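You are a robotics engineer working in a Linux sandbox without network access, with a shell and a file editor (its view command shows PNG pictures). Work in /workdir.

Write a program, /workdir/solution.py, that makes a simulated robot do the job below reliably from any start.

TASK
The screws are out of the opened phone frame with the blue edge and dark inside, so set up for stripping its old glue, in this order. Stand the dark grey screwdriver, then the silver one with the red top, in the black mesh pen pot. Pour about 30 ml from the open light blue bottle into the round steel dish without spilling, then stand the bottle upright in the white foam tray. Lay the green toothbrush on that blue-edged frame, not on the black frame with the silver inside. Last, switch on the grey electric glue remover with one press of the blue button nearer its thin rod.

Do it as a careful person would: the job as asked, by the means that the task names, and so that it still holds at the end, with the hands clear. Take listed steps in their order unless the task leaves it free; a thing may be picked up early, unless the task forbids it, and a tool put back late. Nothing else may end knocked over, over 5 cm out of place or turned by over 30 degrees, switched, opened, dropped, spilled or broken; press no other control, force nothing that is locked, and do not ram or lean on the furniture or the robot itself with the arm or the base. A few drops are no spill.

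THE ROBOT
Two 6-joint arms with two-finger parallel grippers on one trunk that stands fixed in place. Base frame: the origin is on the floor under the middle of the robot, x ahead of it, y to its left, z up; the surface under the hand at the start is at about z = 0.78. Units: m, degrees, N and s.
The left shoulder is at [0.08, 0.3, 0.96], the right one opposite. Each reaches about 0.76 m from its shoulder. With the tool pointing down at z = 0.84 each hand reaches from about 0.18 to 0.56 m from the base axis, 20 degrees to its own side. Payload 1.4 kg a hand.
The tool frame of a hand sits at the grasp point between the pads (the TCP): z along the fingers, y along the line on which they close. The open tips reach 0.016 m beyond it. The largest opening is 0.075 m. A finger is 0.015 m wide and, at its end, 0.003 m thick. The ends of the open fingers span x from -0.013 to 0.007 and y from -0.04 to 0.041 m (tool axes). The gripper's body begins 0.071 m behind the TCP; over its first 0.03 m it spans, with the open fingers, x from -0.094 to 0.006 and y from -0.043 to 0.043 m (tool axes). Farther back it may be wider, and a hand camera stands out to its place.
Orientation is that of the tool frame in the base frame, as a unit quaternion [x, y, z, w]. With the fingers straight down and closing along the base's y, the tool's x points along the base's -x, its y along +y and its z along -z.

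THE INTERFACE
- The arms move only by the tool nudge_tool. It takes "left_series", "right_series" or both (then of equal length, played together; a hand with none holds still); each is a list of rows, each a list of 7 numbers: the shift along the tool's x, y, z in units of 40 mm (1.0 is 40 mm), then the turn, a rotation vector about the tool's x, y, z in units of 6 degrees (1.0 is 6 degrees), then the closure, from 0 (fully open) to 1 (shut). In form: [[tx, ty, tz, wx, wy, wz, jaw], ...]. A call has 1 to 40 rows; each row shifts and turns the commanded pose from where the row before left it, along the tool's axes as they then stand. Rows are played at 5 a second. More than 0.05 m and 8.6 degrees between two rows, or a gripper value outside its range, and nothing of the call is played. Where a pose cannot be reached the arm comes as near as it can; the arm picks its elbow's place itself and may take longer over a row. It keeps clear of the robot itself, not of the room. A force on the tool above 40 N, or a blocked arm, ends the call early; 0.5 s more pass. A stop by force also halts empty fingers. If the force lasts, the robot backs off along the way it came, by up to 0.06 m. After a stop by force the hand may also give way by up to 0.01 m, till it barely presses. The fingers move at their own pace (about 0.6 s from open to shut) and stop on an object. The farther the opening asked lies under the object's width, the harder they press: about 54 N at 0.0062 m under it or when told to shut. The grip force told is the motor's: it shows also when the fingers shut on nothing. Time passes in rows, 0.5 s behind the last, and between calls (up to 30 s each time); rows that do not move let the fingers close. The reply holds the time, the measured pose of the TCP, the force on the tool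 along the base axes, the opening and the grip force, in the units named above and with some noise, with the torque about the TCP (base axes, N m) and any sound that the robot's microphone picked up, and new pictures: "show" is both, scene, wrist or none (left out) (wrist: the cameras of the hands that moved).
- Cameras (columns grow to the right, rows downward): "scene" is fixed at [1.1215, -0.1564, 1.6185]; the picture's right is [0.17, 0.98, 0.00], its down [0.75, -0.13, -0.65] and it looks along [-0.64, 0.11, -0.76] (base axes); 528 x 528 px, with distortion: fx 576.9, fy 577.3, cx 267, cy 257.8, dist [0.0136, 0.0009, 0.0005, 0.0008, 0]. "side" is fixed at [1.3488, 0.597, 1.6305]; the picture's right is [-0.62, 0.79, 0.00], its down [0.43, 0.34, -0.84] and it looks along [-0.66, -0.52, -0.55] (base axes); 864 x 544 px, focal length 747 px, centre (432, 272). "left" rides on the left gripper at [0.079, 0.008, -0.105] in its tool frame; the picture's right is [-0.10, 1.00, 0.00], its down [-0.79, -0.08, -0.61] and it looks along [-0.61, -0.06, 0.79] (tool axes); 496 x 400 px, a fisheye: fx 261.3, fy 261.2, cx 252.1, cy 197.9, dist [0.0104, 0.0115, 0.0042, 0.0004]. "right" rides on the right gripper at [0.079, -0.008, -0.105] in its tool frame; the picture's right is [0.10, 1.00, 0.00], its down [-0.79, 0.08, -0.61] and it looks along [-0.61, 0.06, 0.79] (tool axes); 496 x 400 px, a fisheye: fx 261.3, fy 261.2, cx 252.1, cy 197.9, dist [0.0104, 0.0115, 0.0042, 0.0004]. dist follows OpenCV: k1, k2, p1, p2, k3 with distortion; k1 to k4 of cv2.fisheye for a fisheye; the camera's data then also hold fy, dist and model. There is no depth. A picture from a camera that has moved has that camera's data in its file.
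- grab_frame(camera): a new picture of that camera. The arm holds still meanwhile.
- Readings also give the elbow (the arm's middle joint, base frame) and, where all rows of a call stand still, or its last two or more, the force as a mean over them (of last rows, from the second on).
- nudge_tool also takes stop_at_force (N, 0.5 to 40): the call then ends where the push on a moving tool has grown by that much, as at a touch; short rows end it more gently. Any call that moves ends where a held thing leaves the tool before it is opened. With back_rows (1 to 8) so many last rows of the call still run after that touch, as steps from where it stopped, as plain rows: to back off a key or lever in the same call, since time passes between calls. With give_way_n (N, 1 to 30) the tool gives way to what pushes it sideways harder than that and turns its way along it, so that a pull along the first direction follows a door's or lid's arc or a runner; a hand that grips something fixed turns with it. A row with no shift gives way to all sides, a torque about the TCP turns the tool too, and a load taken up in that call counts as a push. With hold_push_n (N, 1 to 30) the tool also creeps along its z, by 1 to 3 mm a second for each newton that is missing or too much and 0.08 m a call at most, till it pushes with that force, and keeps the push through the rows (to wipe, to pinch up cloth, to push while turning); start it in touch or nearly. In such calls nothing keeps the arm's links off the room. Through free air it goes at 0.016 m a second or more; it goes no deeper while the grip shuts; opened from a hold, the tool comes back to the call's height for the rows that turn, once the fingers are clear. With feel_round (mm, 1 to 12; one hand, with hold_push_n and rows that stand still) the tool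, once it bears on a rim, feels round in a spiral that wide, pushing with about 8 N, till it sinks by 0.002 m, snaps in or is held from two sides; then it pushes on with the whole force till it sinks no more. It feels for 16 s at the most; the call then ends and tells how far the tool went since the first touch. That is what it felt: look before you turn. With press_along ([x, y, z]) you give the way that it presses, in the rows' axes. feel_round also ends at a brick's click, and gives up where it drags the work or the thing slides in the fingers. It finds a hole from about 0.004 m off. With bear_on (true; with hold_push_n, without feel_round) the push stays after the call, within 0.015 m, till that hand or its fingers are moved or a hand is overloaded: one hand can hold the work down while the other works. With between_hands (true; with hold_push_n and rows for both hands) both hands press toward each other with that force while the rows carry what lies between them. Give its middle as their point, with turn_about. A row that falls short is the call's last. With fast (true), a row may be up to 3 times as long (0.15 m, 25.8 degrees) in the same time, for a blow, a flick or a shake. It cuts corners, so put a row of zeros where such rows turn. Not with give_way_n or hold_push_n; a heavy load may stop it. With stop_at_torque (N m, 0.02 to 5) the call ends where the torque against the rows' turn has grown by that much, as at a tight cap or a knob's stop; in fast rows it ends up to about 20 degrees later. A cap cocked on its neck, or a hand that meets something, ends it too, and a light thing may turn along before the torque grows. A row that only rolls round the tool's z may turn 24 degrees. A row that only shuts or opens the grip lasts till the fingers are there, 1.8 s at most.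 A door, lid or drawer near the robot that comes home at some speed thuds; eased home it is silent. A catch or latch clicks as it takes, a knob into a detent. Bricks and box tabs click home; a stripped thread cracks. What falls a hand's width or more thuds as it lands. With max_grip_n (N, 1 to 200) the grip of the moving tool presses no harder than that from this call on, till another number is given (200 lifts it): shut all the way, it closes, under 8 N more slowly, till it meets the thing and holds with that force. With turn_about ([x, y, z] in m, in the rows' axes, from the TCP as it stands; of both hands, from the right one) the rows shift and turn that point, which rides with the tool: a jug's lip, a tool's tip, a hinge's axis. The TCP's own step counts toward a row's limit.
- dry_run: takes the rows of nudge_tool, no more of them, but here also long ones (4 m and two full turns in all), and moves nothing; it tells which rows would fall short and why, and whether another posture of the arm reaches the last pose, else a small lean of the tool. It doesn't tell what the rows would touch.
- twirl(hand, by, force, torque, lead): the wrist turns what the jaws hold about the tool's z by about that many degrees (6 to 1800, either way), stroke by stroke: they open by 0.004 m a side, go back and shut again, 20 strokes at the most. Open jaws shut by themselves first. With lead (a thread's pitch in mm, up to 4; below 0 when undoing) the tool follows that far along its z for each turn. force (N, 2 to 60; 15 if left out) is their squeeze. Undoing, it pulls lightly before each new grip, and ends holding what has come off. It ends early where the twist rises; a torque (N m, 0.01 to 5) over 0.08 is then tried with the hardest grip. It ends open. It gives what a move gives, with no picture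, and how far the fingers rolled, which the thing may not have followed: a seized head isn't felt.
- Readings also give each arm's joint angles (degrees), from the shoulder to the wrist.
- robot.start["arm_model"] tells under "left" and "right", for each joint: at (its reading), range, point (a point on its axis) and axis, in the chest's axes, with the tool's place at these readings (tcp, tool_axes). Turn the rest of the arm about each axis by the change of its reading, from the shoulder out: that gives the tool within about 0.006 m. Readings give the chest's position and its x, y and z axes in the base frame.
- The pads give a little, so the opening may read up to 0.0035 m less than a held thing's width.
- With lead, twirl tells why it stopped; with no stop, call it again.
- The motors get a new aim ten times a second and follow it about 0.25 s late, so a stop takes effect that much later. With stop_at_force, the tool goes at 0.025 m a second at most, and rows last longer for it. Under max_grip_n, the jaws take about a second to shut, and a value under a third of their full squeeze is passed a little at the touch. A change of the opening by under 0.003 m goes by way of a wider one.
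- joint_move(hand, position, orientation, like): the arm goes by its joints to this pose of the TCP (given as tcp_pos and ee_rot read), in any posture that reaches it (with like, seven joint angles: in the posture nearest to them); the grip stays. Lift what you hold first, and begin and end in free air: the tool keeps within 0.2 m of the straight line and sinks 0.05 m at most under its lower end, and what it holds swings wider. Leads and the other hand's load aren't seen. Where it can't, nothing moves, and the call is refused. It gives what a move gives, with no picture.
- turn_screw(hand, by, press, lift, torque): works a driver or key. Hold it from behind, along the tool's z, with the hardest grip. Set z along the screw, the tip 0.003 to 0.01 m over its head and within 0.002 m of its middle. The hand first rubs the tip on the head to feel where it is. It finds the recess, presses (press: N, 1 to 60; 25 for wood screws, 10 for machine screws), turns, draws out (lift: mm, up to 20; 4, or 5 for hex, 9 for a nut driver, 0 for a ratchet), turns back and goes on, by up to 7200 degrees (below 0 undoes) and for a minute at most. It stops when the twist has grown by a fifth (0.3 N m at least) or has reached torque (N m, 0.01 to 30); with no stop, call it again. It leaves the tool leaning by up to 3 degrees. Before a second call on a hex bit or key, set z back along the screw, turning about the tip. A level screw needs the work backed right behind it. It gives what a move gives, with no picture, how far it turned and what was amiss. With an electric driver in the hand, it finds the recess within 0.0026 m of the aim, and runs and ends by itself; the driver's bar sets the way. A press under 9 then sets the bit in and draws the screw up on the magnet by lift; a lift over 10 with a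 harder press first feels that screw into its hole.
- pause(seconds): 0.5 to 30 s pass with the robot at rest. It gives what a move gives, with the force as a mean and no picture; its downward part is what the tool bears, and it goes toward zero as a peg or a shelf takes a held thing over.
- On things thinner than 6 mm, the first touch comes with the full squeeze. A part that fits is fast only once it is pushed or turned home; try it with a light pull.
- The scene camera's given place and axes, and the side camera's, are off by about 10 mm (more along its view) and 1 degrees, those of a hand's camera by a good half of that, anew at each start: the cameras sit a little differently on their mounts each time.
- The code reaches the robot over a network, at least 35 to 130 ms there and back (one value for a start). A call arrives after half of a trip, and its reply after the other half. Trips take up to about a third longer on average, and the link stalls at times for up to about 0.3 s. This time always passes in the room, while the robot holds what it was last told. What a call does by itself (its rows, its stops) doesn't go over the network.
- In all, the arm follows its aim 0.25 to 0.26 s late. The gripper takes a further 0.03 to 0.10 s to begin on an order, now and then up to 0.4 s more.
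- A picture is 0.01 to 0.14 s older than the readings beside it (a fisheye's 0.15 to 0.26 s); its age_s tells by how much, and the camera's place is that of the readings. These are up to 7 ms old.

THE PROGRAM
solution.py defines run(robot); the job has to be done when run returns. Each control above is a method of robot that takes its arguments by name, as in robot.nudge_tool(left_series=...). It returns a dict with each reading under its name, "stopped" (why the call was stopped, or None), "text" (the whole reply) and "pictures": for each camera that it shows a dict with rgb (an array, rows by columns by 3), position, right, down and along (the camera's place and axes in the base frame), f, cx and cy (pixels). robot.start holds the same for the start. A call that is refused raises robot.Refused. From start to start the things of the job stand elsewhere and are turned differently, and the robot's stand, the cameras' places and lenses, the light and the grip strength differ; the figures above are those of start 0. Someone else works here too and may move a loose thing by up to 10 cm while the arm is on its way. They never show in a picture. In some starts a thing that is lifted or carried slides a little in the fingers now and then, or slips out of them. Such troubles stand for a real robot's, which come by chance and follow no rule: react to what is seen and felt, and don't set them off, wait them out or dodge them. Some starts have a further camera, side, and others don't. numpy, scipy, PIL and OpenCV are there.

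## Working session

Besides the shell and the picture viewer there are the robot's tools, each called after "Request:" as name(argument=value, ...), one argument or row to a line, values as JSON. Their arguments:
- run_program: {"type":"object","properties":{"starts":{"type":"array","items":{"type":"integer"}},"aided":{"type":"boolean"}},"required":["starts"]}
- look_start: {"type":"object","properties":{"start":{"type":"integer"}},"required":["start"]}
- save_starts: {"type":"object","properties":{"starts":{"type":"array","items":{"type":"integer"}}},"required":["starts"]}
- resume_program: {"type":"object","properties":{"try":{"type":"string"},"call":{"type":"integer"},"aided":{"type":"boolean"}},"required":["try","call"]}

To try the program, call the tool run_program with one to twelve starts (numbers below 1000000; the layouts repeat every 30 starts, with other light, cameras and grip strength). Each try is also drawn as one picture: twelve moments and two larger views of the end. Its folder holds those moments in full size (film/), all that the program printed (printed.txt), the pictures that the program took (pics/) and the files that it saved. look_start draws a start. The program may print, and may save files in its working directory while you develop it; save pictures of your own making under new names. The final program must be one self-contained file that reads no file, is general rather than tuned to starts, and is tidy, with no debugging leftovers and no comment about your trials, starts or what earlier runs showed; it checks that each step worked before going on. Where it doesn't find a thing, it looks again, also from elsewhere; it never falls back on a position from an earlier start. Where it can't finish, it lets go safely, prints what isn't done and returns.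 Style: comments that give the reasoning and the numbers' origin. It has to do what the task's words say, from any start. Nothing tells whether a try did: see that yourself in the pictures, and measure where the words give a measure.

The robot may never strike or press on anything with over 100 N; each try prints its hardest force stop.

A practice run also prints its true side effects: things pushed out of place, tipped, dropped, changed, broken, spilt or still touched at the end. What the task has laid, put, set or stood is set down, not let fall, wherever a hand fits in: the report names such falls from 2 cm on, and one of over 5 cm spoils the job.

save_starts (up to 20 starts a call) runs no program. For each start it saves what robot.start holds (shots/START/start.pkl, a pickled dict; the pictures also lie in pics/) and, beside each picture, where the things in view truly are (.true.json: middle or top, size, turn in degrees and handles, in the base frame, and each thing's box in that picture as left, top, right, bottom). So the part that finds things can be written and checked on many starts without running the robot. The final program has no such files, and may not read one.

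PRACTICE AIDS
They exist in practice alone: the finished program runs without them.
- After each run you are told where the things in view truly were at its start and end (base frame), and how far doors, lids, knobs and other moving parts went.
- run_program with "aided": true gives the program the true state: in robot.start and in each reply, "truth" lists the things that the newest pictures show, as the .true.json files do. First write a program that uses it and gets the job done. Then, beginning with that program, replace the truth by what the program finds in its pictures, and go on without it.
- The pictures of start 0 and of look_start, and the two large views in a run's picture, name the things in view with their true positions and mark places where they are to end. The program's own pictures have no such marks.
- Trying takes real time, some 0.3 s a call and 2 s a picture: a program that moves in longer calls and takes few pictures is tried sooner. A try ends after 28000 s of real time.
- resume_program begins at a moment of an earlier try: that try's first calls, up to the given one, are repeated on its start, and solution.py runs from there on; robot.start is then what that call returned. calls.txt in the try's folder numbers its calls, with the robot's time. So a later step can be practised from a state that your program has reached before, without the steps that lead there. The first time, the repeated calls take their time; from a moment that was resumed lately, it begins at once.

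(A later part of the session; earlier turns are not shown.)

```bash
cd /workdir; cat src/d_sight.py; cat t_fine2.py; sed -n 1,40p src/a_geometry.py; cat src/z_dev.py; cat ed.py
```

```text
# ---------------------------------------------------------------------------
# Finding things: each is a set of coloured patches in space, fitted to all pictures at once
# ---------------------------------------------------------------------------

def spots(xs, ys, z):
    """Sample points as rows of x, y, z and a sideways shift, which only round outlines need."""
    return np.stack(combinations(xs, ys, z, 0.0), 1)


def ring(radii, z, x=0.0, count=24):
    angle, radius = combinations(np.arange(count) * 2 * np.pi / count, radii)
    return np.stack(np.broadcast_arrays(x + radius * np.cos(angle), radius * np.sin(angle), z, 0.0), 1)


def border(x, y, z):
    along = np.linspace(-0.9, 0.9, 9)
    return np.vstack([spots(x * along, [-y, y], z), spots([-x, x], y * along[::2], z)])


def flanks(xs, aside):
    """Points on both sides of the x axis, as it is seen."""
    return np.stack(combinations(xs, 0.0, 0.0, [-aside, aside]), 1)


def skirt(points):
    """Points beside a rim. From one side the thing's wall hides them, so its foot may stand in."""
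    return np.array([points, points * [1, 1, 0, 1]])


def opposite(points):
    """Points round the end of an upright thing. It hides half of them, so those across from them may stand in."""
    return np.array([points, points * [-1, -1, 1, 1]]) + [0, 0, 0, 1e-6]   # which makes them an outline


def lathe(axis, places, radii):
    """Points just inside and just outside the outline of a round part, from wherever it is seen."""
    along = np.linspace(places[0], places[-1], 3 + int((places[-1] - places[0]) / 0.007))
    radius = np.interp(along, places, radii)
    centres = along[:, None] * np.eye(3)[axis]
    inner = np.maximum(radius - 0.0015, 0)
    return [np.vstack([np.c_[centres, sign * aside] for aside in asides for sign in (-1, 1)])
            for asides in ((inner, 0.35 * inner), (radius + 0.0015, radius + 0.0035))]


def rod(axis, places, radii):
    """Balls that fill a round thing."""
    along = np.linspace(places[0], places[-1], 2 + int((places[-1] - places[0]) / 0.008))
    return balls(along[:, None] * np.eye(3)[axis], np.interp(along, places, radii))


class Model:
    """A kind of thing. Its look is made of patches that have a colour (+1) or must not have it (-1).

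    The first patch surrounds the model's origin, or the point `level` above it; the search starts
    there and tries so many `turns`. A thing to be carried has a `shape`, and a tall one a `tube`.
    It is best seen from the two `slants` (radians off the vertical).
    """

    def __init__(self, name, patches, level=0.007, rest=np.eye(4), axis=0, turns=1,
                 shape=np.zeros((1, 4)), tube=None, spills=False, slants=(0.0, 0.6)):
        self.name, self.patches, self.level, self.axis, self.turns = name, patches, level, axis, turns
        self.shape, self.tube, self.spills, self.slants = shape, tube, spills, slants
        self.rest = shift(z=BENCH) @ rest   # its pose when it rests on the bench at the base's origin

    def lying(self, x, y, yaw):
        return shift(x, y) @ turn("z", yaw) @ self.rest

    def rate(self, patch, frames, views):
        """How well one patch fits, from 0 to 1, for each of these poses of the thing."""
        points, shade, sign = patch
        layers, points = len(points) if points.ndim == 3 else 1, points.reshape(-1, 4)
        centres = apply(frames, points[:, :3]).astype(np.float32)
        total = weights = 0
        for view in views:
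            where, worth = centres, view.detail(frames[:, :3, 3])
            if points[:, 3].any():   # an outline is only good when it is seen from the side
                across = np.cross(frames[:, :3, self.axis], unit(frames[:, :3, 3] - view.eye))
                where = centres + (points[:, 3:] * unit(across)[:, None]).astype(np.float32)
                worth = worth * (1.0 if isinstance(view, TopView) else (across ** 2).sum(1))
            seen = view.sample(view.tones, where)
            seen = seen.reshape(len(frames), layers, -1, 4)
            weight = seen[..., 3].min(1) * worth[:, None]
            total = total + (weight * (sign * (likeness(seen, shade) - 0.5)).max(1)).sum(1)
            weights = weights + weight.sum(1)
        return 0.5 + total / (weights + 0.01 * weight.shape[1])   # what no picture shows is undecided

    def score(self, frames, views):
        """The harmonic mean over the patches, which one bad patch pulls down."""
        return 1 / np.mean([1 / (0.1 + self.rate(patch, frames, views)) for patch in self.patches], 0) - 0.1

    def fit(self, posed, guess, spread, views, rounds=7):
        """Improve the numbers from which `posed` makes a pose, by trying random ones near the best."""
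        random, spread = np.random.default_rng(0), np.array(spread, float)
        first, scale = guess, spread + 1e-9
        for _ in range(rounds):
            trials = guess + spread * random.normal(size=(50 * len(spread), len(spread)))
            # What the pictures leave open stays as it was guessed.
            cost = 0.004 * np.square((trials - first) / scale).sum(1) - self.score(posed(*trials.T), views)
            elite = trials[np.argsort(cost)[:5 * len(spread)]]
            guess, spread = elite.mean(0), 0.3 * spread + 0.8 * elite.std(0)
        return self.score(posed(*guess)[None], views)[0], guess

    def sift(self, cells, views, top, budget):
        """Rows of x, y, turn and cost for the promising poses on these cells; each patch weeds out more.

        The top view is enough for flat things. It smears the tall, round ones, but those need no turns.
        """
        cell, yaw = combinations(np.arange(len(cells)), np.arange(self.turns) * 2 * np.pi / self.turns)
        guesses, flat = np.c_[cells[cell, :2], yaw, 0 * yaw], self.turns > 1
        views, least = ([top], 0.2) if flat else (views, 0.45)
        for points, shade, sign in self.patches:
            if flat:
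                points = points.reshape(-1, 4)
                points = points[abs(points[:, 2] + self.rest[2, 3] - top.grid[0, 0, 2]) < 0.013]
            if len(points) and len(guesses):
                # While there are many guesses, some of the points will do. An odd stride takes both sides.
                stride = int(points.size * len(guesses) * len(views) / budget) | 1
                rate = self.rate((points[..., ::stride, :], shade, sign), self.lying(*guesses.T[:3]), views)
                guesses[:, 3] += 1 / (0.1 + rate)
                guesses = guesses[rate > least]
        return guesses

    def candidates(self, views, top):
        """The most promising places and turns that differ from each other."""
        cells = top.grid[::2, ::2][(top.on_bench & (likeness(top.tones, self.patches[0][1]) > 0.3))[::2, ::2]]
        parts = 1 + len(cells) * self.turns // 20000   # which keeps the memory small
        budget = (6e6 if self.turns > 1 else 12e6) / parts
        guesses = np.vstack([self.sift(cells[k::parts], views, top, budget) for k in range(parts)])
        guesses = guesses[np.argsort(guesses[:, 3]), :3]
        distinct = []
        while len(guesses) and len(distinct) < 8:
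            distinct.append(guesses[0])
            guesses = guesses[(np.linalg.norm(guesses[:, :2] - guesses[0, :2], axis=1) > 0.02)
                              | (np.cos(guesses[:, 2] - guesses[0, 2]) < 0.5)]
        return distinct

    def refit(self, frame, views, spread=0.002, rounds=7):
        """The best score and resting pose near this one."""
        place = frame[:3, 3]
        views = sorted(views, key=lambda view: -view.detail(place) * view.sample(view.usable, place[None])[0])[:6]
        spread = [spread, spread, 12 * spread] if self.turns > 1 else [2 * spread, 2 * spread, 0]
        score, guess = self.fit(self.lying, np.r_[place[:2], heading(frame)], spread, views, rounds)
        return score, self.lying(*guess)

    def find(self, views, top):
        """Scores and poses at which the thing may be resting on the bench, the best first."""
        rough = [self.refit(self.lying(*guess), views, 0.004, 3) for guess in self.candidates(views, top)]
        rough.sort(key=lambda fit: -fit[0])
        return sorted((self.refit(frame, views) for _, frame in rough[:3]), key=lambda fit: -fit[0])


class TopView(View):
    """The bench as from straight above, sharp at one height: the median of each cell's best views."""

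    CELL = 0.0015

    def __init__(self, views, level, low, high):
        self.grid = plan_grid(*(np.arange(low[k], high[k], self.CELL) for k in (0, 1)), BENCH + level)
        self.frame = shift(x=2.0, z=1000.0)   # a hair toward the scene camera, so that outlines agree with it
        self.tones = np.concatenate([self.median(views, strip) for strip in np.array_split(self.grid, 16)])
        ground = cv2.erode(self.shows(GROUND).astype(np.uint8), np.ones((9, 9)))
        self.on_bench = np.zeros(ground.shape, np.uint8)
        if ground.any():
            cv2.fillConvexPoly(self.on_bench, cv2.convexHull(cv2.findNonZero(ground)), 1)
        self.on_bench = cv2.dilate(self.on_bench, np.ones((31, 31))) > 0

    @staticmethod
    def median(views, cells):
        seen = np.array([view.sample(view.tones, cells.astype(np.float32)) for view in views])
        weights = seen[..., 3] * [view.detail(cells) for view in views]
        seen = np.take_along_axis(seen, np.argsort(-weights, 0)[:5, ..., None], 0)
        count = (seen[..., 3] > 0.99).sum(0)
        seen = np.sort(np.where(seen[..., 3:] > 0.99, seen, 9), 0)
        tones = np.take_along_axis(seen, np.maximum(count - 1, 0)[None, ..., None] // 2, 0)[0]
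        tones[..., 3] = count > 0
        return tones

    def pixels(self, points):
        return ((points - self.grid[0, 0]) / self.CELL)[..., 1::-1]

    def detail(self, points):
        return np.ones(points.shape[:-1])


def round_part(axis, places, radii, shade, stout=1.0):
    """The two patches of a round part: its colour inside its outline, and not just outside."""
    inside, outside = lathe(axis, places, radii)
    return [(inside, shade, 1), (outside * [1, 1, 1, stout], shade, -1)]


def tip_surround(x):
    """Bare ground on both sides of a screwdriver's bit, which ends at x, and beyond it."""
    return (np.vstack([spots(x - np.array([0, 0.006, 0.012, 0.018]), [-0.005, 0.005], 0.004),
                       spots(x + np.array([0.004, 0.007]), 0, 0)]) * [1, 1, 0, 1], GROUND, 1)


# All sizes are measured in close pictures of the things. The screwdrivers' x runs toward the tip,
# and their wide caps tilt them by 2 degrees.
GREY_DRIVER = Model("dark grey screwdriver", [
    *round_part(0, [-0.023, 0.023, 0.031], [0.0062, 0.0062, 0.003], DARK), tip_surround(0.053),
    *round_part(0, [-0.052, -0.026], [0.0045, 0.0045], DARK), (flanks(np.linspace(-0.02, 0.03, 6), 0.011), GROUND, 1),
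    (flanks([-0.064, -0.06, -0.056], 0.0068), DARK, 1),
    (spots(np.linspace(0.035, 0.05, 5), 0, 0), GROUND, -1)], rest=shift(z=0.0068) @ turn("y", 0.035), turns=90,
    shape=rod(0, [-0.06, -0.05, 0.023, 0.034, 0.053], [0.009, 0.006, 0.006, 0.002, 0.002]))
SILVER_DRIVER = Model("silver screwdriver", [
    (flanks([-0.003, 0, 0.003], 0.0058), RED, 1), *round_part(0, [0.009, 0.062], [0.0047, 0.0047], SILVER),
    tip_surround(0.133), *round_part(0, [0.064, 0.07, 0.091, 0.103], [0.0047, 0.0057, 0.0057, 0.003], SILVER),
    (flanks([-0.008, 0.008], 0.0065), RED, -1),
    (spots(np.linspace(0.108, 0.13, 6), 0, 0), GROUND, -1)], rest=shift(z=0.0085) @ turn("y", 0.035), turns=90,
    shape=rod(0, [0.0, 0.01, 0.095, 0.106, 0.133], [0.0075, 0.005, 0.006, 0.002, 0.002]))
# The toothbrush is 11 mm thick one way and 15 mm the other, and may lie either way.
TOOTHBRUSH = Model("green toothbrush", [
    *round_part(0, [-0.029, 0.0, 0.025], [0.0055, 0.006, 0.0045], GREEN, 1.25),
    *round_part(0, [-0.074, -0.033], [0.0055, 0.0055], DARK, 1.2),
    (lathe(0, [-0.09, -0.078], [0.004, 0.0055])[0], GREEN, 1),
    (spots(np.linspace(0.03, 0.05, 5), 0, 0), GREEN, 1)], rest=shift(z=0.006), turns=90,
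    shape=rod(0, [-0.09, 0.09], [0.008, 0.008]))
POT = Model("pen pot", [
    (ring([0.015, 0.036], 0.003), DARK, 1), (skirt(ring([0.0425, 0.046], 0.098)), DARK, -1),
    (ring(0.039, 0.096, count=48), DARK, 1), (ring([0.0425, 0.045], 0.099), DARK, -1),
    (skirt(ring(0.05, 0.098)), GROUND, 1)], tube=(0.04, 0.098, 0.003))
# The bottle's label covers one side from 62 mm up. Its neck is black inside. Seen from steeply
# above, its sides mirror the bench.
BOTTLE = Model("light blue bottle", [
    (np.stack(combinations(0.0, 0.0, np.linspace(0.008, 0.048, 9), [-0.0145, 0.0145]), 1), LIGHT_BLUE, 1),
    (lathe(2, [0.01, 0.088], [0.0183, 0.0183])[1], LIGHT_BLUE, -1), (ring(0.01, 0.016, count=8), LIGHT_BLUE, 1),
    (ring([0.003, 0.007], 0.118, count=12), LIGHT_BLUE + BLACK, 1),
    (opposite(ring(0.012, 0.122)), LIGHT_BLUE + BLACK, -1),
    (opposite(ring(0.022, 0.0)), LIGHT_BLUE, -1)], 0.028, axis=2, spills=True, slants=(0.7, 0.85),
    shape=rod(2, [0.012, 0.09, 0.108, 0.116], [0.019, 0.019, 0.011, 0.011]), tube=(0.019, 0.123, 0.019))
DISH = Model("steel dish", [
    (ring([0.008, 0.02], 0.015), SILVER, 1), (ring([0.039, 0.043], 0.025), STEEL, 1),
    (skirt(ring(0.047, 0.025)), STEEL, -1), (skirt(ring([0.049, 0.055], 0.025)), GROUND, 1)], 0.028,
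    tube=(0.046, 0.025, 0.046))
TRAY = Model("white foam tray", [
    *((spots(xs, [-0.025, 0, 0.025], 0.005), WHITE, 1) for xs in ([-0.04, 0, 0.04], [-0.072, -0.06], [0.06, 0.072])),
    (border(0.087, 0.043, 0.014), SILVER, 1), (skirt(border(0.092, 0.048, 0.014)), SILVER, -1),
    (skirt(border(0.097, 0.053, 0.014)), GROUND, 1)], turns=60)
FRAME = Model("blue-edged phone frame", [
    (spots(np.linspace(-0.035, 0.034, 6), [-0.02, 0, 0.02], 0.005), DARK, 1),
    (spots(np.linspace(-0.06, 0.06, 13), [-0.0305, 0.0305], 0.007), SILVER, 1),
    (spots(0.041, np.linspace(-0.024, 0.024, 9), 0.006), SILVER, 1),
    (spots([-0.056, -0.05, 0.049, 0.053], [-0.015, 0, 0.015], 0.005), DARK, 1),
    (border(0.085, 0.042, 0.008), GROUND, 1)], turns=90)
# Its origin lies under the power button; the rod points along x and the other button is 42 mm back.
REMOVER = Model("glue remover", [
    (ring(0.0035, 0.028, count=12), BLUE, 1), (ring(0.0035, 0.028, -0.042, 12), BLUE, 1),
    (np.vstack([ring(radius, 0.028, x, 8) for x in (0, -0.042) for radius in (0.008, 0.011)]), BLUE, -1),
    (spots([-0.072, -0.066, -0.06, -0.054], [-0.006, 0, 0.006], 0.026), STEEL, 1),
    (spots([0.035, 0.045, 0.055], [-0.006, 0.006], 0.014), GROUND, 1),
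    (spots(np.linspace(0.025, 0.08, 12), 0, 0.014), GROUND, -1)], 0.028, turns=72)
THINGS = [GREY_DRIVER, SILVER_DRIVER, TOOTHBRUSH, POT, BOTTLE, DISH, TRAY, FRAME, REMOVER]


def face(radii, x):
    """Rings on a screwdriver's end."""
    return ring(radii, x, count=16)[:, [2, 0, 1, 3]]


# The same things as they look in their places. In the pot, the caps' faces show: the grey driver's
# is light with a dark edge, and the silver one's is red. Both have a dark cross in the middle.
POTTED = {
    GREY_DRIVER: Model(GREY_DRIVER.name, [
        (face([0.004, 0.005], -0.066), CAP, 1), (face(0.009, -0.065), CAP, -1),
        (spots(np.linspace(-0.045, 0.02, 12), 0, 0), DARK, 1)]),
    SILVER_DRIVER: Model(SILVER_DRIVER.name, [
        (face([0.0045, 0.006], -0.004), CRIMSON, 1), (face(0.0105, -0.001), CRIMSON, -1)])}
LAID_BRUSH = Model(TOOTHBRUSH.name, [TOOTHBRUSH.patches[k] for k in (0, 1, 2, 4, 5)], rest=shift(z=0.017), turns=90)
STOOD_BOTTLE = Model(BOTTLE.name, BOTTLE.patches, 0.028, shift(z=0.004), axis=2, slants=BOTTLE.slants)
# The remover from just above its power button, where its rear end can be out of sight.
BUTTONS = Model(REMOVER.name, REMOVER.patches[:3] + REMOVER.patches[4:], 0.028, turns=72)
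from off import *
import multiprocessing as mp
from scipy.optimize import least_squares
data=pickle.load(open('/tmp/fine1.pkl','rb'))
def outline(view,hold):
    eye = apply(inverse(view.tool @ hold), view.eye[None])[0]
    toward = unit(eye * [1, 1, 0])
    across, edges = np.cross(UP, toward), []
    for z in np.r_[0.004:inverse(hold)[2, 3] - 0.016:0.002, 0.095:0.104:0.002, 0.108:0.119:0.002]:
        radius = np.interp(z, [0.09, 0.102, 0.105, 0.106], [0.0182, 0.012, 0.0112, 0.0086])
        slope = 0.52 * (0.09 < z < 0.105)
        ahead = (radius - slope * (eye[2] - z)) / (eye @ toward)
        for sign in (-1, 1):
            out = sign * np.sqrt(1 - ahead ** 2) * across + ahead * toward
            edges.append((z * UP + radius * out, unit(out + slope * UP)))
    for z, radius, out, count in ((0.0, 0.0168, -UP, 20), (0.12, 0.0086, UP, 10)):
        half = np.sign((z * UP - eye) @ out) * toward
        edges += [(z * UP + radius * (np.sin(a) * across + np.cos(a) * half), out) for a in np.linspace(-1, 1, count)]
    return (*np.array(edges).swapaxes(0, 1),toward)
def refine(view,hold,reach=.0015,sig=3,fs=.0002,prior=1e-4):
    points,outs,toward=outline(view,hold)
    def moved(n): return pose(position=n[:3])@turn('y',n[3])@turn(hold[:3,:3]@toward,n[4])@hold
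    n=np.zeros(5);steps=np.linspace(-reach,reach,31)
    for _ in range(2):
        probes=apply(view.tool@moved(n),(points[:,None]+outs[:,None]*steps[:,None]).reshape(-1,3)).reshape(len(points),-1,3)
        rise=np.linalg.norm(ndimage.gaussian_filter1d(view.sample(view.smooth,probes),sig,1,order=1),axis=-1)
        w=(rise/rise.max(1,keepdims=True))**8
        px=view.pixels(probes);found=(px*w[...,None]).sum(1)/w.sum(1)[:,None];nor=unit(px[:,-1]-px[:,0])
        st=rise.max(1);wt=st/(st+2)
        f=lambda n: np.r_[wt*((view.pixels(apply(view.tool@moved(n),points))-found)*nor).sum(1), n/[.01,.01,.01,.2,.2]*.3]
        r=least_squares(f,n,loss='cauchy',f_scale=.4,x_scale=[.001,.001,.001,.02,.02]);n=r.x
    return pose(position=n[:3]*[1,0,1])@turn('y',n[3])@hold,np.median(abs(r.fun))
def rep(name,val):
    res=[]
    for i,(a,b) in enumerate(zip(data,data[1:])):
        if (a['d'],a['grasp'])==(b['d'],b['grasp']): res.append((val[i+1]-val[i])-(b['true']-a['true']))
    res=np.array(res);ab=np.array(val)-[x['true'] for x in data];print(name,len(res),'rms %.2f'%res.std(),np.percentile(abs(res),[50,90,97,100]).round(2),'abs %.2f+-%.2f'%(ab.mean(),ab.std()))
def work(x):
    v=V(x['d'],x['v']);out=[]
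    for kw in({},dict(sig=5,reach=.002)):
        h,m=refine(v,x['slide']@x['hold'],**kw);out+=[tilt_of(v.tool@h),m]
    return out
if __name__=='__main__':
    with mp.Pool(2) as p: out=np.array(p.map(work,data))
    rep('DE',[tilt_of(x['tool']@x['slide']@x['hold']) for x in data]);rep('believed',[x['believed'] for x in data])
    rep('fine',out[:,0]);rep('fine5',out[:,2]);print(np.percentile(out[:,1],[10,50,90,100]))
    pickle.dump(out,open('/tmp/fine2.pkl','wb'))
"""Sets a repair bench up for stripping the old glue from a phone frame.

The program first calibrates its cameras and arms against each other on the bench's own texture, and
maps what stands in the way. Each thing is then found by fitting a small model of its colours to the
pictures. Each grasp is planned together with what the thing has to do afterwards. Every step is
checked in new pictures; after a setback the hands are cleared, and the step begins again.
"""
from contextlib import contextmanager

import cv2
import numpy as np
from scipy import ndimage, sparse
from scipy.optimize import differential_evolution
from scipy.sparse import csgraph
from scipy.sparse.linalg import spsolve
from scipy.spatial.transform import Rotation

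BENCH = 0.78        # height of the work surface, from the robot's description
FULL_OPEN = 0.075   # the gripper's largest opening
UP = np.array([0.0, 0.0, 1.0])
SIDES = ("left", "right")


class Setback(Exception):
    """A step did not work out; the message tells why."""


BREAKDOWNS = ValueError, IndexError, cv2.error   # how a fit can end on pictures that show nothing of use


# ---------------------------------------------------------------------------
# Geometry. A pose is a 4 x 4 matrix; most helpers take whole stacks of them.
# ---------------------------------------------------------------------------

def unit(v):
    v = np.asarray(v, float)
    return v / np.linalg.norm(v, axis=-1, keepdims=True)


def skew(v):

import pickle, time, traceback, io, sys, glob
JOB=[];FIX=[np.eye(4)]
TRUE={'dark grey screwdriver':'grey precision screwdriver','silver screwdriver':'silver precision screwdriver','green toothbrush':'cleaning toothbrush','light blue bottle':'alcohol bottle','pen pot':'pen pot','steel dish':'steel screw dish','blue-edged phone frame':'blue phone frame','glue remover':'glue remover power button'}
CENTRE={'dark grey screwdriver':[-.0065,0,0],'silver screwdriver':[.0645,0,0],'green toothbrush':[0,0,0],'light blue bottle':[0,0,.061]}
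def tie(job):
    pairs=[(job.robot.truth[TRUE[m.name]]['centre'][:2],f[:2,3]) for m,f in job.places.items() if m in(POT,DISH,FRAME,REMOVER,BOTTLE,TOOTHBRUSH) and TRUE[m.name] in job.robot.truth]
    pairs=[p for p in pairs if np.linalg.norm(p[0]-p[1])<.035]
    if len(pairs)>2:
        a,b=np.array(pairs).swapaxes(0,1);A,B=(a-a.mean(0))@[1,1j],(b-b.mean(0))@[1,1j];R=turn('z',np.angle((B*A.conj()).sum()))
        FIX[0]=shift(*b.mean(0))@R@shift(*-a.mean(0));P('   [tie]',show(FIX[0]),(1000*(apply(FIX[0],np.c_[a,0*a[:,0]])[:,:2]-b)).round(0).tolist())
class Rec:
    def __init__(s,robot): s.robot=robot;s.start=robot.start;s.Refused=robot.Refused;s.log=[('start',{},robot.start)];s.truth={};s.held=np.zeros(4);s.base=0;s.see(robot.start)
    def see(s,r):
        T=[t for t in r.get('truth',None) or [] if 'centre' in t];names=[t['name'] for t in T]
        for t in T:
            if any(w in t['name'] for w in('band','swivel','pick','pin','phone screw','board','battery','leg','rod')) or t['name']=='phone': continue
            o=s.truth.setdefault(t['name'],t);held=None
            if JOB:
                for arm in JOB[0].arms.values():
                    if arm.thing and TRUE[arm.thing.name]==t['name']: held=arm
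            if held and held.side+'_tcp_pos' in r:
                tool=JOB[0].survey.correct(held.side,pose(Rotation.from_quat(r[held.side+'_ee_rot']).as_matrix(),r[held.side+'_tcp_pos']))
                th=tool@held.hold;c=apply(FIX[0],np.array([t['centre']]))[0];mid=CENTRE[held.thing.name]
                e=1000*(apply(inverse(tool),c[None])[0]-apply(held.hold,np.array([mid]))[0])
                tilt=np.degrees(np.arccos(th[2,2])) if held.thing is BOTTLE else np.degrees(np.arcsin(abs(th[2,0])))
                now=np.r_[e,t.get('tilt',0)-tilt]
                if abs(now-s.held).max()>2.5 or 'pictures' in r and r['pictures']: P('   [held]',s.base+len(s.log)-1,'err',e.round(0),'tilt',t.get('tilt'),'%.1f'%tilt,'w',r[held.side+'_grip_width']);s.held=now
                s.truth[t['name']]=t
            elif not held and np.linalg.norm(np.subtract(o['centre'],t['centre']))>.004:
                P('   [truth]',t['name'],o['centre'],'->',t['centre'],t.get('yaw'),t.get('tilt'),'call',s.base+len(s.log)-1);s.truth[t['name']]=t
    def __getattr__(s,n):
        def f(**k):
            r=getattr(s.robot,n)(**k);s.log.append((n,k,{a:b for a,b in r.items() if a not in('pictures','text')}));s.see(r)
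            if r.get('stopped') or any('sound' in key or 'heard' in key for key in r): P('   [call %d]'%(s.base+len(s.log)-1),r.get('stopped'),{key:v for key,v in r.items() if 'sound' in key or 'heard' in key})
            return r
        return f
    def save(s): pickle.dump(s.log,open('log.pkl','wb'))
np.set_printoptions(suppress=True,precision=3,linewidth=200)
F=open('out.txt','w');NV=[0];REC=[None]
def P(*a): print(*a,file=F,flush=True)
def show(a):
    if isinstance(a,Model): return a.name
    if isinstance(a,View):
        NV[0]+=1;cv2.imwrite('v%03d.png'%NV[0],a.lens['rgb'][...,::-1]);pickle.dump((a.camera,a.lens,a.told_tool,a.tool,a.frame,REC[0] and len(REC[0].log)-1),open('v%03d.pkl'%NV[0],'wb'));return '<v%03d %s>'%(NV[0],a.camera)
    if isinstance(a,list) and a and isinstance(a[0],View): return ' '.join(map(show,a))
    if isinstance(a,np.ndarray) and a.shape==(4,4): return '(%.1f %.1f %.1f |%.0f)'%(*(1000*a[:3,3]),np.degrees(heading(a)))
    if isinstance(a,(float,np.floating)): return '%.4f'%a
    return str(a)
import resource
RSS=lambda:resource.getrusage(resource.RUSAGE_SELF).ru_maxrss//1000
T0=time.time()
def note(*a): P('%4d %4.0f %4.0f'%(REC[0].base+len(REC[0].log)-1,time.process_time(),time.time()-T0) if REC[0] else '',*map(show,a))
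def _view(t):
    cam,lens,tt,tool,frame,wob,us=t;v=View(cam,lens);v.told_tool,v.tool,v.frame,v.wobble=tt,tool,frame,wob;v.usable=us.astype(np.float32);v.tones[...,3]=v.usable;return v
class Pk(pickle.Pickler):
    def persistent_id(s,o):
        if isinstance(o,Rec): return 'robot'
        if isinstance(o,Model): return [k for k,v in globals().items() if v is o][0]
        if (isinstance(o,type) or o is _view) and globals().get(o.__name__) is o and o.__module__==Rec.__module__: return o.__name__
    def reducer_override(s,o):
        if type(o) is View: return _view,((o.camera,o.lens,o.told_tool,o.tool,o.frame,o.wobble,o.usable.astype(np.uint8)),)
        return NotImplemented
def load(path,robot):
    class Un(pickle.Unpickler):
        def persistent_load(s,k): return robot if k=='robot' else globals()[k]
    n,job=Un(open(path,'rb')).load()
    if robot is not None: robot.base=n
    S=job.survey
    for arm in job.arms.values():
        arm.rest=shift(0.27, arm.chain.base[1], BENCH + 0.33) @ turn("y", -0.6) @ DOWN;arm.carry(arm.thing,arm.hold)
    if not hasattr(S,'recent'): S.recent=[];S.sightings={(S.views[v],m):r for (v,m),r in S.sightings.items()}
    return job
def check(job,name):
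    if name in '01': return
    if not JOB: JOB.append(job);tie(job)
    n=job.robot.base+len(job.robot.log)-1;Pk(open('ck_%s.pkl'%name,'wb')).dump((n,job));P('== checkpoint',name,'call',n,'rss',RSS())
exp=run
def run(robot):
    robot=REC[0]=Rec(robot)
    try: exp(robot)
    except Exception: P(traceback.format_exc()); print('EXC')
    finally: P('== end rss',RSS());robot.save()
def sub(f,a,b):
    s=open('/workdir/src/'+f).read();assert s.count(a)==1,(f,s.count(a),a);open('/workdir/src/'+f,'w').write(s.replace(a,b))
def between(f,a,b,new):
    s=open('/workdir/src/'+f).read();i=s.index(a);j=s.index(b,i) if b else len(s);open('/workdir/src/'+f,'w').write(s[:i]+new+s[j:])
```

```bash
cd /workdir; ls -t t_ip*.py; cat t_ip4.py; echo ----; cat t_fine3.py; echo ----; cat src/g_ways.py
```

```text
t_ip4.py
t_ip3.py
t_ip2.py
t_ip.py
from off import *
import multiprocessing as mp
C,_=pickle.load(open('/tmp/ip2.pkl','rb'))
items=[(d,n,x,y,t) for d,a,b,x,y,t in C for n in(a,b)]
items+=[(r[0],r[2],float(r[6][0])/1000,float(r[6][1])/1000,r[5]) for r in pickle.load(open('/tmp/ip.pkl','rb')) if r[1]=='dark grey']
M0=POTTED[GREY_DRIVER]
Ms=[M0,Model('x',M0.patches+[(face([0.0003],-0.066),CAP,-1)]),Model('x',M0.patches[:2]+[(face([0.0003],-0.066),CAP,-1)]+M0.patches)]
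def work(r):
    d,n,x,y,true=r;v=V(d,n);pot=POT.refit(POT.lying(x,y,0),[v],.002)[1];res=[]
    for M in Ms:
        rnd=np.random.default_rng(0)
        sc=lambda n: M.score(standing(pot,GREY_DRIVER,n[0],n[1],0*n[1],n[2],0*n[1]),[v])
        fits=[optimise(sc,[(a,a+np.pi/3),(.2,.72),(.02,.037)],rnd) for a in np.arange(6)*np.pi/3]
        e=[999 if true is None else abs(np.degrees((num[0]-true+np.pi)%(2*np.pi)-np.pi)) for s,num in fits]
        res.append((max([s for (s,_),x in zip(fits,e) if x<40],default=np.nan),max(s for (s,_),x in zip(fits,e) if x>55)))
    return res,np.degrees(np.arccos(unit(v.eye-pot[:3,3]-.08*UP)[2]))
with mp.Pool(2) as p: out=p.map(work,items)
Rz=np.array([o[0] for o in out]);sl=np.array([o[1] for o in out])
for nm,sel in(('top',sl<15),('slant',sl>=15)):
  for j in range(len(Ms)):
    t,f=Rz[sel,j].T;ok=~np.isnan(t)
    print(nm,j,ok.sum(),'true',np.percentile(t[ok],[0,3,10,50]).round(3),'false',np.percentile(f,[50,90,97,100]).round(3),'min margin',np.sort((t-f)[ok])[:5].round(3))
----
from t_fine2 import *
def work(x):
    v=V(x['d'],x['v']);e=V(x['d'],x['entry']);out=[]
    for kw in(dict(sig=5,reach=.002),dict(sig=4,reach=.002),dict(sig=7,reach=.002),dict(sig=5,reach=.003)):
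        h,m=refine(v,x['slide']@x['hold'],**kw);he,_=refine(e,x['eslide']@x['hold'],**kw);out.append([tilt_of(v.tool@h),tilt_of(v.tool@he)])
    return out
with mp.Pool(2) as p: out=np.array(p.map(work,data))
def gauge(name,val):
    res=[];top=0
    for i,(a,b) in enumerate(zip(data,data[1:])):
        same=(a['d'],a['grasp'])==(b['d'],b['grasp']);top=max(top,val[i]) if same else 0
        if same and a['gauge']>9 and b['gauge']>a['gauge']+2: res.append((val[i+1]-top,b['gauge']-a['gauge']))
    x,y=np.array(res).T;k=(x*y).sum()/(x*x).sum();print('   gauge',name,len(x),'slope %.2f rms ml %.2f max %.1f'%(k,(y-k*x).std(),abs(y-k*x).max()))
gauge('believed',[x['believed'] for x in data]);gauge('true',[x['true'] for x in data]);gauge('DE',[tilt_of(x['tool']@x['slide']@x['hold']) for x in data])
for j in range(4):
    rep('tip %d'%j,out[:,j,0]);gauge('tip',out[:,j,0]);d=out[:,j,0]-out[:,j,1];print('   tip-entry',np.percentile(d,[3,10,25,50,75,90,97]).round(2))
# runs without any slide: scatter of the measured hold
for j in range(4):
    dd=[]
    for i,(a,b) in enumerate(zip(data,data[1:])):
        if (a['d'],a['grasp'])==(b['d'],b['grasp']) and np.allclose(a['hold'],b['hold'],atol=2e-3) and abs((b['true']-a['true'])-(b['believed']-a['believed']))<1: dd.append((out[i+1,j,0]-out[i,j,0])-(b['believed']-a['believed']))
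    print(len(dd),np.std(dd).round(2),np.sort(np.abs(dd))[-6:].round(2))
----


# ---------------------------------------------------------------------------
# Ways to grasp and to put down. Each is a function of a few free numbers, with their bounds.
# ---------------------------------------------------------------------------

BOTTLE_LIP = np.array([0.009, 0, 0.12])
HOVER = 0.06      # how far short of a grasp the hand stops for a last look
ENTRY_TILT = 50   # degrees; pouring begins and ends here, well before anything flows


def optimise(merit, bounds, random):
    """The numbers with the highest merit: one wide random search, then variations on the best."""
    low, high = np.array(bounds, float).T
    trials = random.uniform(low, high, (1000 * len(low), len(low)))
    for spread in np.geomspace(0.1, 0.012, 4 + len(low)):
        values = merit(trials.T)
        best = trials[np.argsort(-values)[:10]]
        if values.max() < -5:   # nothing is even within reach
            break
        trials = np.repeat(best, 20, 0) + spread * (high - low) * random.normal(size=(200, len(low)))
        leap = random.random(trials.shape) < 0.5 / len(low)
        trials = np.where(leap, random.uniform(low, high, trials.shape), np.clip(trials, low, high))
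        trials[::20] = best
    return values.max(), best[0]


class Pinch:
    """Across a slim thing, with the hand tilted along it and the fingertips 1 mm over the bench."""

    def __init__(self, along, width, most_tilt):
        self.along, self.width, self.bounds = along, width, [(-min(most_tilt, 0.6), most_tilt), (0, 1)]

    def tools(self, frame, tilt, flip):
        middle = (frame @ shift(x=self.along))[..., :3, 3]
        # Where the thing's axis crosses a finger's two edges, from the corner at the straight one.
        # The tip is 10 mm wide and the other edge slants by 0.59.
        up = middle[..., 2] - BENCH - 0.001 + 0.01 * np.minimum(np.sin(tilt), 0)
        ends = up * np.tan(tilt), (up - 0.01 * np.sin(tilt)) * np.tan(tilt - 0.59) - 0.01 * np.cos(tilt)
        return (pose(position=middle) @ turn("z", heading(frame) + np.pi * np.round(flip))
                @ shift(x=np.mean(ends, 0), z=-up) @ turn("y", -tilt) @ DOWN @ shift(x=-FINGER_EDGE, z=-TIP))

    def fingers(self, frame, views):
        """The opening and the sideways shift that fit between the thing and its neighbours."""
        half, edges = self.width / 2, []
        steps = half + np.arange(0.004, 0.024, 0.001)
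        for sign in (-1, 1):
            points = apply(frame, plan_grid(self.along + np.array([-0.006, 0, 0.006]), sign * steps, 0))
            bare = np.max([view.sample(view.shows(GROUND), points).mean(0) for view in views], 0) > 0.5
            free = steps[np.argmin(np.r_[bare[:-1], False])]
            # The fingertip is 4 mm thick; it goes midway, but 3 to 9 mm from the thing.
            edges.append(sign * np.clip((half + free - 0.004) / 2, half + 0.003, half + 0.009))
        return edges[1] - edges[0], np.mean(edges)


class Clasp:
    """Round the bottle's body, slanting down from any side.

    The grip is above its centre of mass, so that its weight turns it back upright if it slides.
    """

    width, bounds = 0.0365, [(-np.pi, np.pi), (0.8, 1.2), (0.06, 0.078)]

    def tools(self, frame, side, tilt, height):
        return (pose(position=frame[..., :3, 3]) @ turn("z", side) @ shift(z=height) @ turn("y", -tilt)
                @ DOWN @ shift(x=0.002, z=0.003))

    def fingers(self, _frame, _views):
        """The bottle stands free, so the hand opens fully and needs no shift."""
        return FULL_OPEN, 0.0


# The screwdrivers are held at or just below their caps, so that their tips reach the pot's floor
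# while the fingers are at its rim. To be turned round on the bench they are held in the middle.
GRASPS = {GREY_DRIVER: Pinch(-0.059, 0.0175, 0.75), SILVER_DRIVER: Pinch(0.026, 0.0094, 0.45),
          TOOTHBRUSH: Pinch(0.0, 0.015, 0.75), BOTTLE: Clasp()}
TURNING_GRASPS = {GREY_DRIVER: Pinch(0.005, 0.013, 0.6), SILVER_DRIVER: Pinch(0.05, 0.0094, 0.6)}


def standing(pot, model, direction, lean, spin, back, aside):
    """A screwdriver with its tip just over the pot's floor (4 mm thick), leaning toward `direction`."""
    return (pose(position=pot[:3, 3]) @ turn("z", direction) @ shift(-back, aside, 0.006) @ turn("y", lean)
            @ turn("z", spin) @ turn("y", np.pi / 2) @ shift(x=-model.shape[-1, 0]))


def into_pot(pot, model):
    """Leaning a little, so that the hand stays outside the rim. The tip goes in midway, where it has most room."""
    def frames(*numbers):
        direction, lean, spin, back, aside = (np.asarray(number)[..., None] for number in numbers)
        rise = np.array([1, 0.25, 0])
        return shift(z=0.115 * rise) @ standing(pot, model, direction, lean, spin, back * (1 - rise), aside)
    aside = 0.0 if model is GREY_DRIVER else 0.022   # the second one goes beside the first
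    return frames, [(-np.pi, np.pi), (0.2, 0.4), (-np.pi, np.pi), (0.005, 0.028), (-aside, aside)]


def onto_frame(frame):
    """Middle on middle and lengthwise, either way round; the frame's top is 11 mm over the bench."""
    def frames(flip, askew):
        laid = frame @ turn("z", np.pi * np.round(flip) + askew) @ shift(z=0.011 + 0.007)
        return laid[..., None, :, :] @ shift(z=np.array([0.04, 0]))
    return frames, [(0, 1), (-0.08, 0.08)]


def into_tray(tray):
    """Upright near the tray's middle; its floor is 4 mm over the bench."""
    def frames(along, spin):
        return (tray @ shift(x=along, z=0.003) @ turn("z", spin))[..., None, :, :] @ shift(z=np.array([0.05, 0]))
    return frames, [(-0.025, 0.025), (-np.pi, np.pi)]


def onto_bench(places):
    """Down onto one of these resting poses."""
    def frames(number):
        return shift(z=np.array([0.05, 0])) @ places[np.asarray(number).astype(int)][..., None, :, :]
    return frames, [(0, len(places) - 0.01)]


def over_dish(dish):
    """Tilting about the lip, which stays 10 mm short of the dish's middle and as low as it can."""
    def frames(direction, spin, more_spin, height, tilts=(ENTRY_TILT, 65, 80, 96)):
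        direction, spin, more_spin, height = (np.asarray(v)[..., None] for v in (direction, spin, more_spin, height))
        tilts = np.radians(tilts)
        # The foot stays 55 mm over the bench: the dish is 25 mm high and the arm may sag by 16 mm.
        lip = np.maximum(height, 0.055 + BOTTLE_LIP[2] * np.cos(tilts) + BOTTLE_LIP[0] * np.sin(tilts))
        return (pose(position=dish[:3, 3]) @ turn("z", direction) @ shift(x=-0.01, z=lip) @ turn("y", tilts)
                @ pose(position=-BOTTLE_LIP) @ turn("z", spin + more_spin * (tilts - 1.3)))
    return frames, [(-np.pi, np.pi), (-np.pi, np.pi), (-0.6, 0.6), (0.066, 0.09)]


def stream_gap(tools, bottles):
    """How far the falling liquid stays beyond the fingers' tips or their slanted edges."""
    stream = apply(bottles, BOTTLE_LIP[None] * UP) - np.array([0.015, 0.035, 0.06])[:, None] * UP
    x, _, z = np.moveaxis(apply(inverse(tools), stream), -1, 0)
    return np.maximum(0.64 * z - 0.77 * x - 0.012, z - TIP).min((-1, -2))


def release_width(model):
    """How far the fingers open to let go: no wider than needed, as the pot's rim is close."""
    return 0.06 if model is BOTTLE else GRASPS[model].width + 0.012


def lifted(model, tool):
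    """The hand's pose once it has raised a thing clear of the bench; the bottle also has to clear the dish."""
    return shift(z=0.075 if model is BOTTLE else 0.04) @ tool


def withdrawal(model, run):
    """The poses by which the open hand leaves, after it has put a thing down along `run`."""
    return run[..., (-1, 0), :, :] @ shift(z=-0.05 if model is BOTTLE else -0.015)


def carrying_merit(arm, model, hold, ways, numbers, before=()):
    """The merit of taking a thing along these ways; `hold` is its pose in the hand."""
    legs, load, terms = list(before), carried(hold, model.shape), []
    for frames, bounds in ways:
        things, numbers = frames(*numbers[:len(bounds)]), numbers[len(bounds):]
        run = things @ inverse(hold)[..., None, :, :]
        legs.append((run, release_width(model), load, (model.name,)))
        if model.spills and things[0, -1, 2, 2] < 0.5:
            terms.append(stream_gap(run[:, 2:], things[:, 2:]) / 0.016)
        else:
            legs.append((withdrawal(model, run), release_width(model), NOTHING, (model.name,)))
    return soft_least(np.array([arm.merit(legs), *terms]))


def fetching_merit(arm, model, frame, tool, opening, ways, numbers):
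    """The merit of grasping a thing at `frame` with the hand at `tool`, and then taking it along these ways."""
    taking = np.stack([tool @ shift(z=-HOVER), tool, lifted(model, tool)], 1), opening, NOTHING, (model.name,)
    return carrying_merit(arm, model, inverse(tool) @ frame, ways, numbers, [taking])
```

```bash
cd /workdir; sed -n 150,361p src/c_motion.py; grep -n "def optimise" -A22 src/a_geometry.py; grep -n "def peek" -A28 src/f_cell.py; cat off.py
```

```text
    def told(self):
        return pose(Rotation.from_quat(self.reply[self.side + "_ee_rot"]).as_matrix(),
                    self.reply[self.side + "_tcp_pos"])

    @property
    def tool(self):
        return self.survey.correct(self.side, self.told)

    @property
    def q(self):
        return np.radians(self.reply[self.side + "_joint angles"])[Chain.JOINTS] + self.survey.offsets[self.side]

    @property
    def width(self):
        return self.reply[self.side + "_grip_width"]

    def look(self):
        """A picture from this hand, once it is at rest (the pictures are up to 0.26 s old)."""
        self.send([self.aim], show="wrist")
        picture = self.reply["pictures"][self.side]
        view = self.survey.place(View(self.side, picture, self.told, self.width))
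        return view.hide(np.vstack([carried(self.tool, self.load), self.other.bulk()]))

    def bulk(self):
        """Balls that cover the whole arm and its load."""
        fingers = balls(np.vstack([finger_points(self.width, sign, 6) for sign in (-1, 1)]), 0.008)
        return np.vstack([self.limbs(self.q), carried(self.tool, np.vstack([HAND, fingers, self.load]))])

    # -- checks on postures; q may be a whole stack of them

    def slack(self, q):
        """How far (radians) the joints stay from their ends and from the postures where they jump."""
        told = q - self.survey.offsets[self.side]
        low = self.chain.limits[:, 0].copy()
        low[2] = np.radians(25)   # the arm is fully stretched at 14 degrees
        ends = np.minimum(told - low, self.chain.limits[:, 1] - told).min(-1)
        return np.nan_to_num(np.minimum(ends, 5 * (self.chain.outreach(told) - 0.04)), nan=-1)

    def limbs(self, q):
        """Balls along the upper arm and the forearm, and for the wrist's motor."""
        points, _ = self.chain.joints(q)
        wrist = apply(self.chain.forward(q), self.chain.wrist[None])[..., 0, :]
        part = np.linspace(0, 1, 5)[:, None]
        runs = [points[..., k, None, :] * (1 - part) + points[..., k + 1, None, :] * part for k in (1, 2)]
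        return balls(np.concatenate([*runs, (wrist + 1.7 * (points[..., 4, :] - wrist))[..., None, :]], -2), 0.04)

    def gaps(self, q, opening=None, load=None, skip=(), working=False):
        """The least gaps of the arm, the hand, and the fingers with the load; below 0 where the robot would balk.

        When `working`, the fingers and the load may come down among flat things (up to 4 cm).
        """
        tool, limbs = self.chain.forward(q), self.limbs(q)
        opening, load = self.width if opening is None else opening, self.load if load is None else load
        fingers = balls(np.vstack([finger_points(opening, sign, 10) for sign in (-1, 1)]), 0.0)
        hand, slim = carried(tool, HAND), np.concatenate([carried(tool, fingers), carried(tool, load)], -2)
        whole = np.concatenate([hand, slim[..., ::7, :], limbs[..., -1:, :]], -2)
        to_beam = np.linalg.norm(whole[..., :3] - np.clip(whole[..., :3], *BEAM), axis=-1) - whole[..., 3]
        own = np.min([to_beam.min(-1), gap_between(whole, limbs[..., :4, :]) - 0.02,
                      gap_between(whole[..., len(HAND) - 1:-1, :], limbs[..., 4:9, :]) - 0.015], 0)
        others = np.vstack([self.other.limbs(self.other.q), carried(self.other.tool, HAND[-5:]),
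                            carried(self.other.tool, np.array([[0, 0, -0.02, 0.05]]))])
        arm = np.minimum(self.room.gap(limbs[..., 4:, :]),
                         gap_between(np.concatenate([whole, limbs[..., 4:, :]], -2), others) - 0.02)
        return np.array([np.where(own > 0, arm, np.minimum(arm, own)), self.room.gap(hand),
                         self.room.gap(slim, skip, 0.04 if working else 0.0)])

    def gap(self, q, opening=None):
        return self.gaps(q, opening).min(0)

    def lean(self, tool):
        """How many degrees an open bottle in the hand would lean; 0 for any other load."""
        return tilt_of(tool @ self.hold) * self.spills

    def merit(self, legs):
        """How good each of many plans is: 0 is barely possible and 1 is comfortable.

        A leg is: tool poses (plans, steps, 4, 4), the opening, the load, and the things to be touched.
        """
        postures = [self.chain.backward(leg[0]) for leg in legs]
        slack = np.min([self.slack(q).min(-1) for q in postures], 0)
        merit = slack - 10
        possible = np.flatnonzero(slack > 0.03)[:500]
        for part in (possible[i:i + 100] for i in range(0, len(possible), 100)):
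            terms = [slack[None, part] / 0.2]
            for q, (_, opening, load, skip) in zip(postures, legs):
                gaps = self.gaps(q[part], opening, load if load.ndim == 2 else load[part, None], skip, True)
                terms.append(np.maximum(gaps.min(-1), -0.1) / [[0.03], [0.02], [0.014]])
            merit[part] = soft_least(np.vstack(terms))
        return merit

    # -- moves

    def rows(self, aims):
        """The rows that lead from the present commanded pose through these."""
        steps = inverse(np.array([self.aim, *aims[:-1]])) @ np.array(aims)
        closure = np.full(len(steps), np.clip(1 - self.opening / FULL_OPEN, 0, 1))
        return {self.side + "_series": np.c_[steps[:, :3, 3] / 0.04, np.degrees(rotvec(steps)) / 6, closure].tolist()}

    def send(self, aims, **options):
        """Play one row for each of these commanded poses."""
        for i in range(0, len(aims), 40):
            self.reply = self.robot.nudge_tool(**self.rows(aims[i:i + 40]), **options)
            self.aim = aims[i:i + 40][-1]
            trouble = self.reply["stopped"] or next((key for key in self.reply if "out of reach" in key), None)
            # The soft joints trail by up to 2.2 degrees and 13 mm, or 26 mm with the bottle. More means that
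            # the robot has held the arm back to keep it clear of itself, which it does without a word.
            if not alike(self.told, self.aim, 0.034 if self.spills else 0.024, 0.07):
                trouble = trouble or "held back"
            if trouble:
                self.regain_aim()
                raise Setback(f"the {self.side} arm did not finish its move ({trouble})")

    def regain_aim(self):
        """After a stop the commanded pose is unknown; a move to where the hand is sets it anew."""
        self.aim = self.told
        try:
            self.reply = self.robot.joint_move(
                hand=self.side, position=list(self.reply[self.side + "_tcp_pos"]),
                orientation=list(self.reply[self.side + "_ee_rot"]), like=list(self.reply[self.side + "_joint angles"]))
        except self.robot.Refused:
            pass

    def aims(self, postures, pace):
        """Commanded poses through these true postures, in steps no longer than the pace."""
        told = np.vstack([self.chain.backward(self.aim), postures - self.survey.offsets[self.side]])
        told[0] = np.where(np.isnan(told[0]), told[1], told[0])
        dense = np.vstack([np.linspace(a, b, 2 + int(abs(b - a).max() / 0.02))[1:] for a, b in zip(told, told[1:])])
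        dense = np.vstack([told[0], dense])
        tools = self.chain.forward(dense)
        steps = inverse(tools[:-1]) @ tools[1:]
        effort = np.max([np.linalg.norm(steps[:, :3, 3], axis=1) / pace[0],
                         np.degrees(np.linalg.norm(rotvec(steps), axis=1)) / pace[1],
                         np.degrees(abs(np.diff(dense, axis=0)).max(1)) / (1.5 * pace[1])], 0)
        effort = np.r_[0, np.cumsum(effort + 1e-9)]
        marks = np.linspace(0, effort[-1], int(np.ceil(effort[-1])) + 1)[1:]
        return self.chain.forward(np.stack([np.interp(marks, effort, joint) for joint in dense.T], 1))

    def drive(self, postures, pace=STEADY, **options):
        self.send(self.aims(postures, pace), **options)

    def allowed(self, postures):
        """Whether the robot's own check against meeting itself passes this path."""
        aims = self.aims(postures, STEADY)
        aims = aims[np.unique(np.linspace(0, len(aims) - 1, 40).astype(int))]
        return not any("fall short" in key for key in self.robot.dry_run(**self.rows(aims)))

    def line(self, goal, pace=STEADY, **options):
        """Go straight to a true pose."""
        start = self.tool
        postures = self.chain.backward(np.array([blend(start, goal, part) for part in np.linspace(0, 1, 9)[1:]]))
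        if self.slack(postures[-1]) < -0.02 or np.isnan(postures).any():
            raise Setback(f"the {self.side} arm cannot follow its path")
        self.drive(postures, pace, **options)

    def settle(self, goal, within=0.001):
        """The soft joints stop some millimetres short; aim beyond the goal until the hand is there."""
        wanted, offsets = self.chain.backward(goal), self.survey.offsets[self.side]
        for _ in range(5):
            aim = self.chain.backward(self.aim) + 0.85 * (wanted - self.chain.backward(self.tool))
            # Friction and sag make up 13 mm and 2.2 degrees at most; a longer lead would be pressing on something.
            pressing = not alike(self.chain.forward(aim), self.chain.forward(wanted - offsets), 0.016, 0.05)
            if pressing or apart(self.tool, goal) < within:
                break
            self.drive([aim + offsets], GENTLE)
        return apart(self.tool, goal)

    def travel(self, goal):
        """Go to a true pose by a path of postures that keeps clear of everything."""
        start, end = self.q, self.chain.backward(goal)
        if self.slack(end) < 0:
            raise Setback(f"the {self.side} arm cannot reach its goal")
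        ends = self.gap(np.array([start, end]) + self.sag)
        steepest = max(SAFE_TILT, self.lean(self.tool), self.lean(goal)) + 1

        def berth(a, b):
            """The least gap on an edge; leaving and arriving at a tight spot does not count."""
            run = np.linspace(a, b, 3 + int(abs(b - a).max() / 0.04))
            gaps, tools = self.gap(run + self.sag), self.chain.forward(run)
            if self.slack(run[1:]).min() < -0.02 or self.lean(tools).max() > steepest:
                return -1
            excused = np.min([gap - 0.004 + 0.15 * apart(tools, tool) for gap, tool in zip(ends, (self.tool, goal))], 0)
            return gaps[gaps < excused].min(initial=1)

        # A roadmap of postures: above and behind both ends, drawn in from them, then ever more scattered ones.
        nodes = [self.chain.backward(shift(z=rise) @ tool @ shift(z=-back)) for tool in (self.tool, goal)
                 for rise, back in ((0.05, 0), (0.11, 0), (0.04, 0.05))]
        nodes += [np.r_[q[0], self.chain.backward(self.rest)[1:]] for q in (start, end)]
        nodes, berths = [start, end] + [q for q in nodes if self.slack(q) > 0], {}
        for wanted, scatter in zip(np.geomspace(0.03, 0.01, 14), np.linspace(0.1, 0.45, 14)):
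            lengths = abs(np.array(nodes)[:, None] - nodes).max(-1) + 0.1
            while True:   # edges are checked only once they lie on the shortest route
                for edge, gap in berths.items():
                    lengths[edge] *= gap >= wanted
                before = csgraph.dijkstra(lengths, indices=0, return_predecessors=True)[1]
                if before[1] < 0:
                    break
                route = [1]
                while route[0]:
                    route.insert(0, before[route[0]])
                unchecked = [edge for edge in zip(route, route[1:]) if edge not in berths]
                if not unchecked:
                    return self.drive(np.array(nodes)[route[1:]], LOADED if self.thing else STEADY)
                berths[unchecked[-1]] = berth(*(nodes[k] for k in unchecked[-1]))
            more = start + self.random.random((80, 1)) * (end - start)
            more += scatter * self.random.normal([0, -0.7, 0, -0.4, 0, 0], 1, more.shape)
            more = more[(self.slack(more) > 0.05) & (self.lean(self.chain.forward(more)) < SAFE_TILT)]
            nodes += list(more[self.gap(more + self.sag) > 0.035][:3])
        raise Setback(f"the {self.side} arm finds no clear path")

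    def grip(self, opening, **options):
        self.opening = opening
        self.send([self.aim], **options)
119:    def peek(self, point, slant=0.0, **options):
120-        """A close picture of a point, by whichever hand has the better view."""
121-        with self.room.wary():
122-            low = [arm for arm in self.arms.values() if arm.gap(arm.q) < 0.01]
123-        for arm in low:
124-            self.park(arm)
125-        with self.room.wary():
126-            arm, tool = self.viewpoint(self.arms.values(), point, slant, **options)
127-            self.park(arm.other)
128-            if not arm.thing:
129-                arm.opening = FULL_OPEN
130-            arm.travel(tool)
131-        return self.survey.tie(arm.look())
"""offline: from off import * ; ck(path) -> job ; replay(dir, tail) runs the tail's exp on the recorded log"""
import rp,sys,os,pickle,traceback,numpy as np
G={'__name__':'offline'}
rp.code(G);os.makedirs('/tmp/off',exist_ok=True);os.chdir('/tmp/off')
exec(compile(open('/workdir/src/z_dev.py').read(),'z_dev','exec'),G);G['F']=sys.stdout;os.chdir('/workdir')
_show=G['show']
G['show']=lambda a:'<view>' if isinstance(a,G['View']) else _show(a)
G['check']=lambda *a:None
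globals().update({k:v for k,v in G.items() if not k.startswith('__')})
def ck(path): return G['load'](path,None)
def V(d,n): return rp.mk(pickle.load(open(f'{d}/v{n:03d}.pkl','rb')),G)
def replay(d,tail):
    """returns the locals of every frame at the end"""
    exec(compile(open(f'/workdir/src/{tail}.py').read(),tail,'exec'),G)
    r=G['REC'][0]=G['Rec'](rp.Replay(d))
    try: G['exp'](r)
    except BaseException as e:
        print('stopped:',repr(e));tb=e.__traceback__;out={}
        while tb: out[tb.tb_frame.f_code.co_name]=tb.tb_frame.f_locals;tb=tb.tb_next
        return out
```

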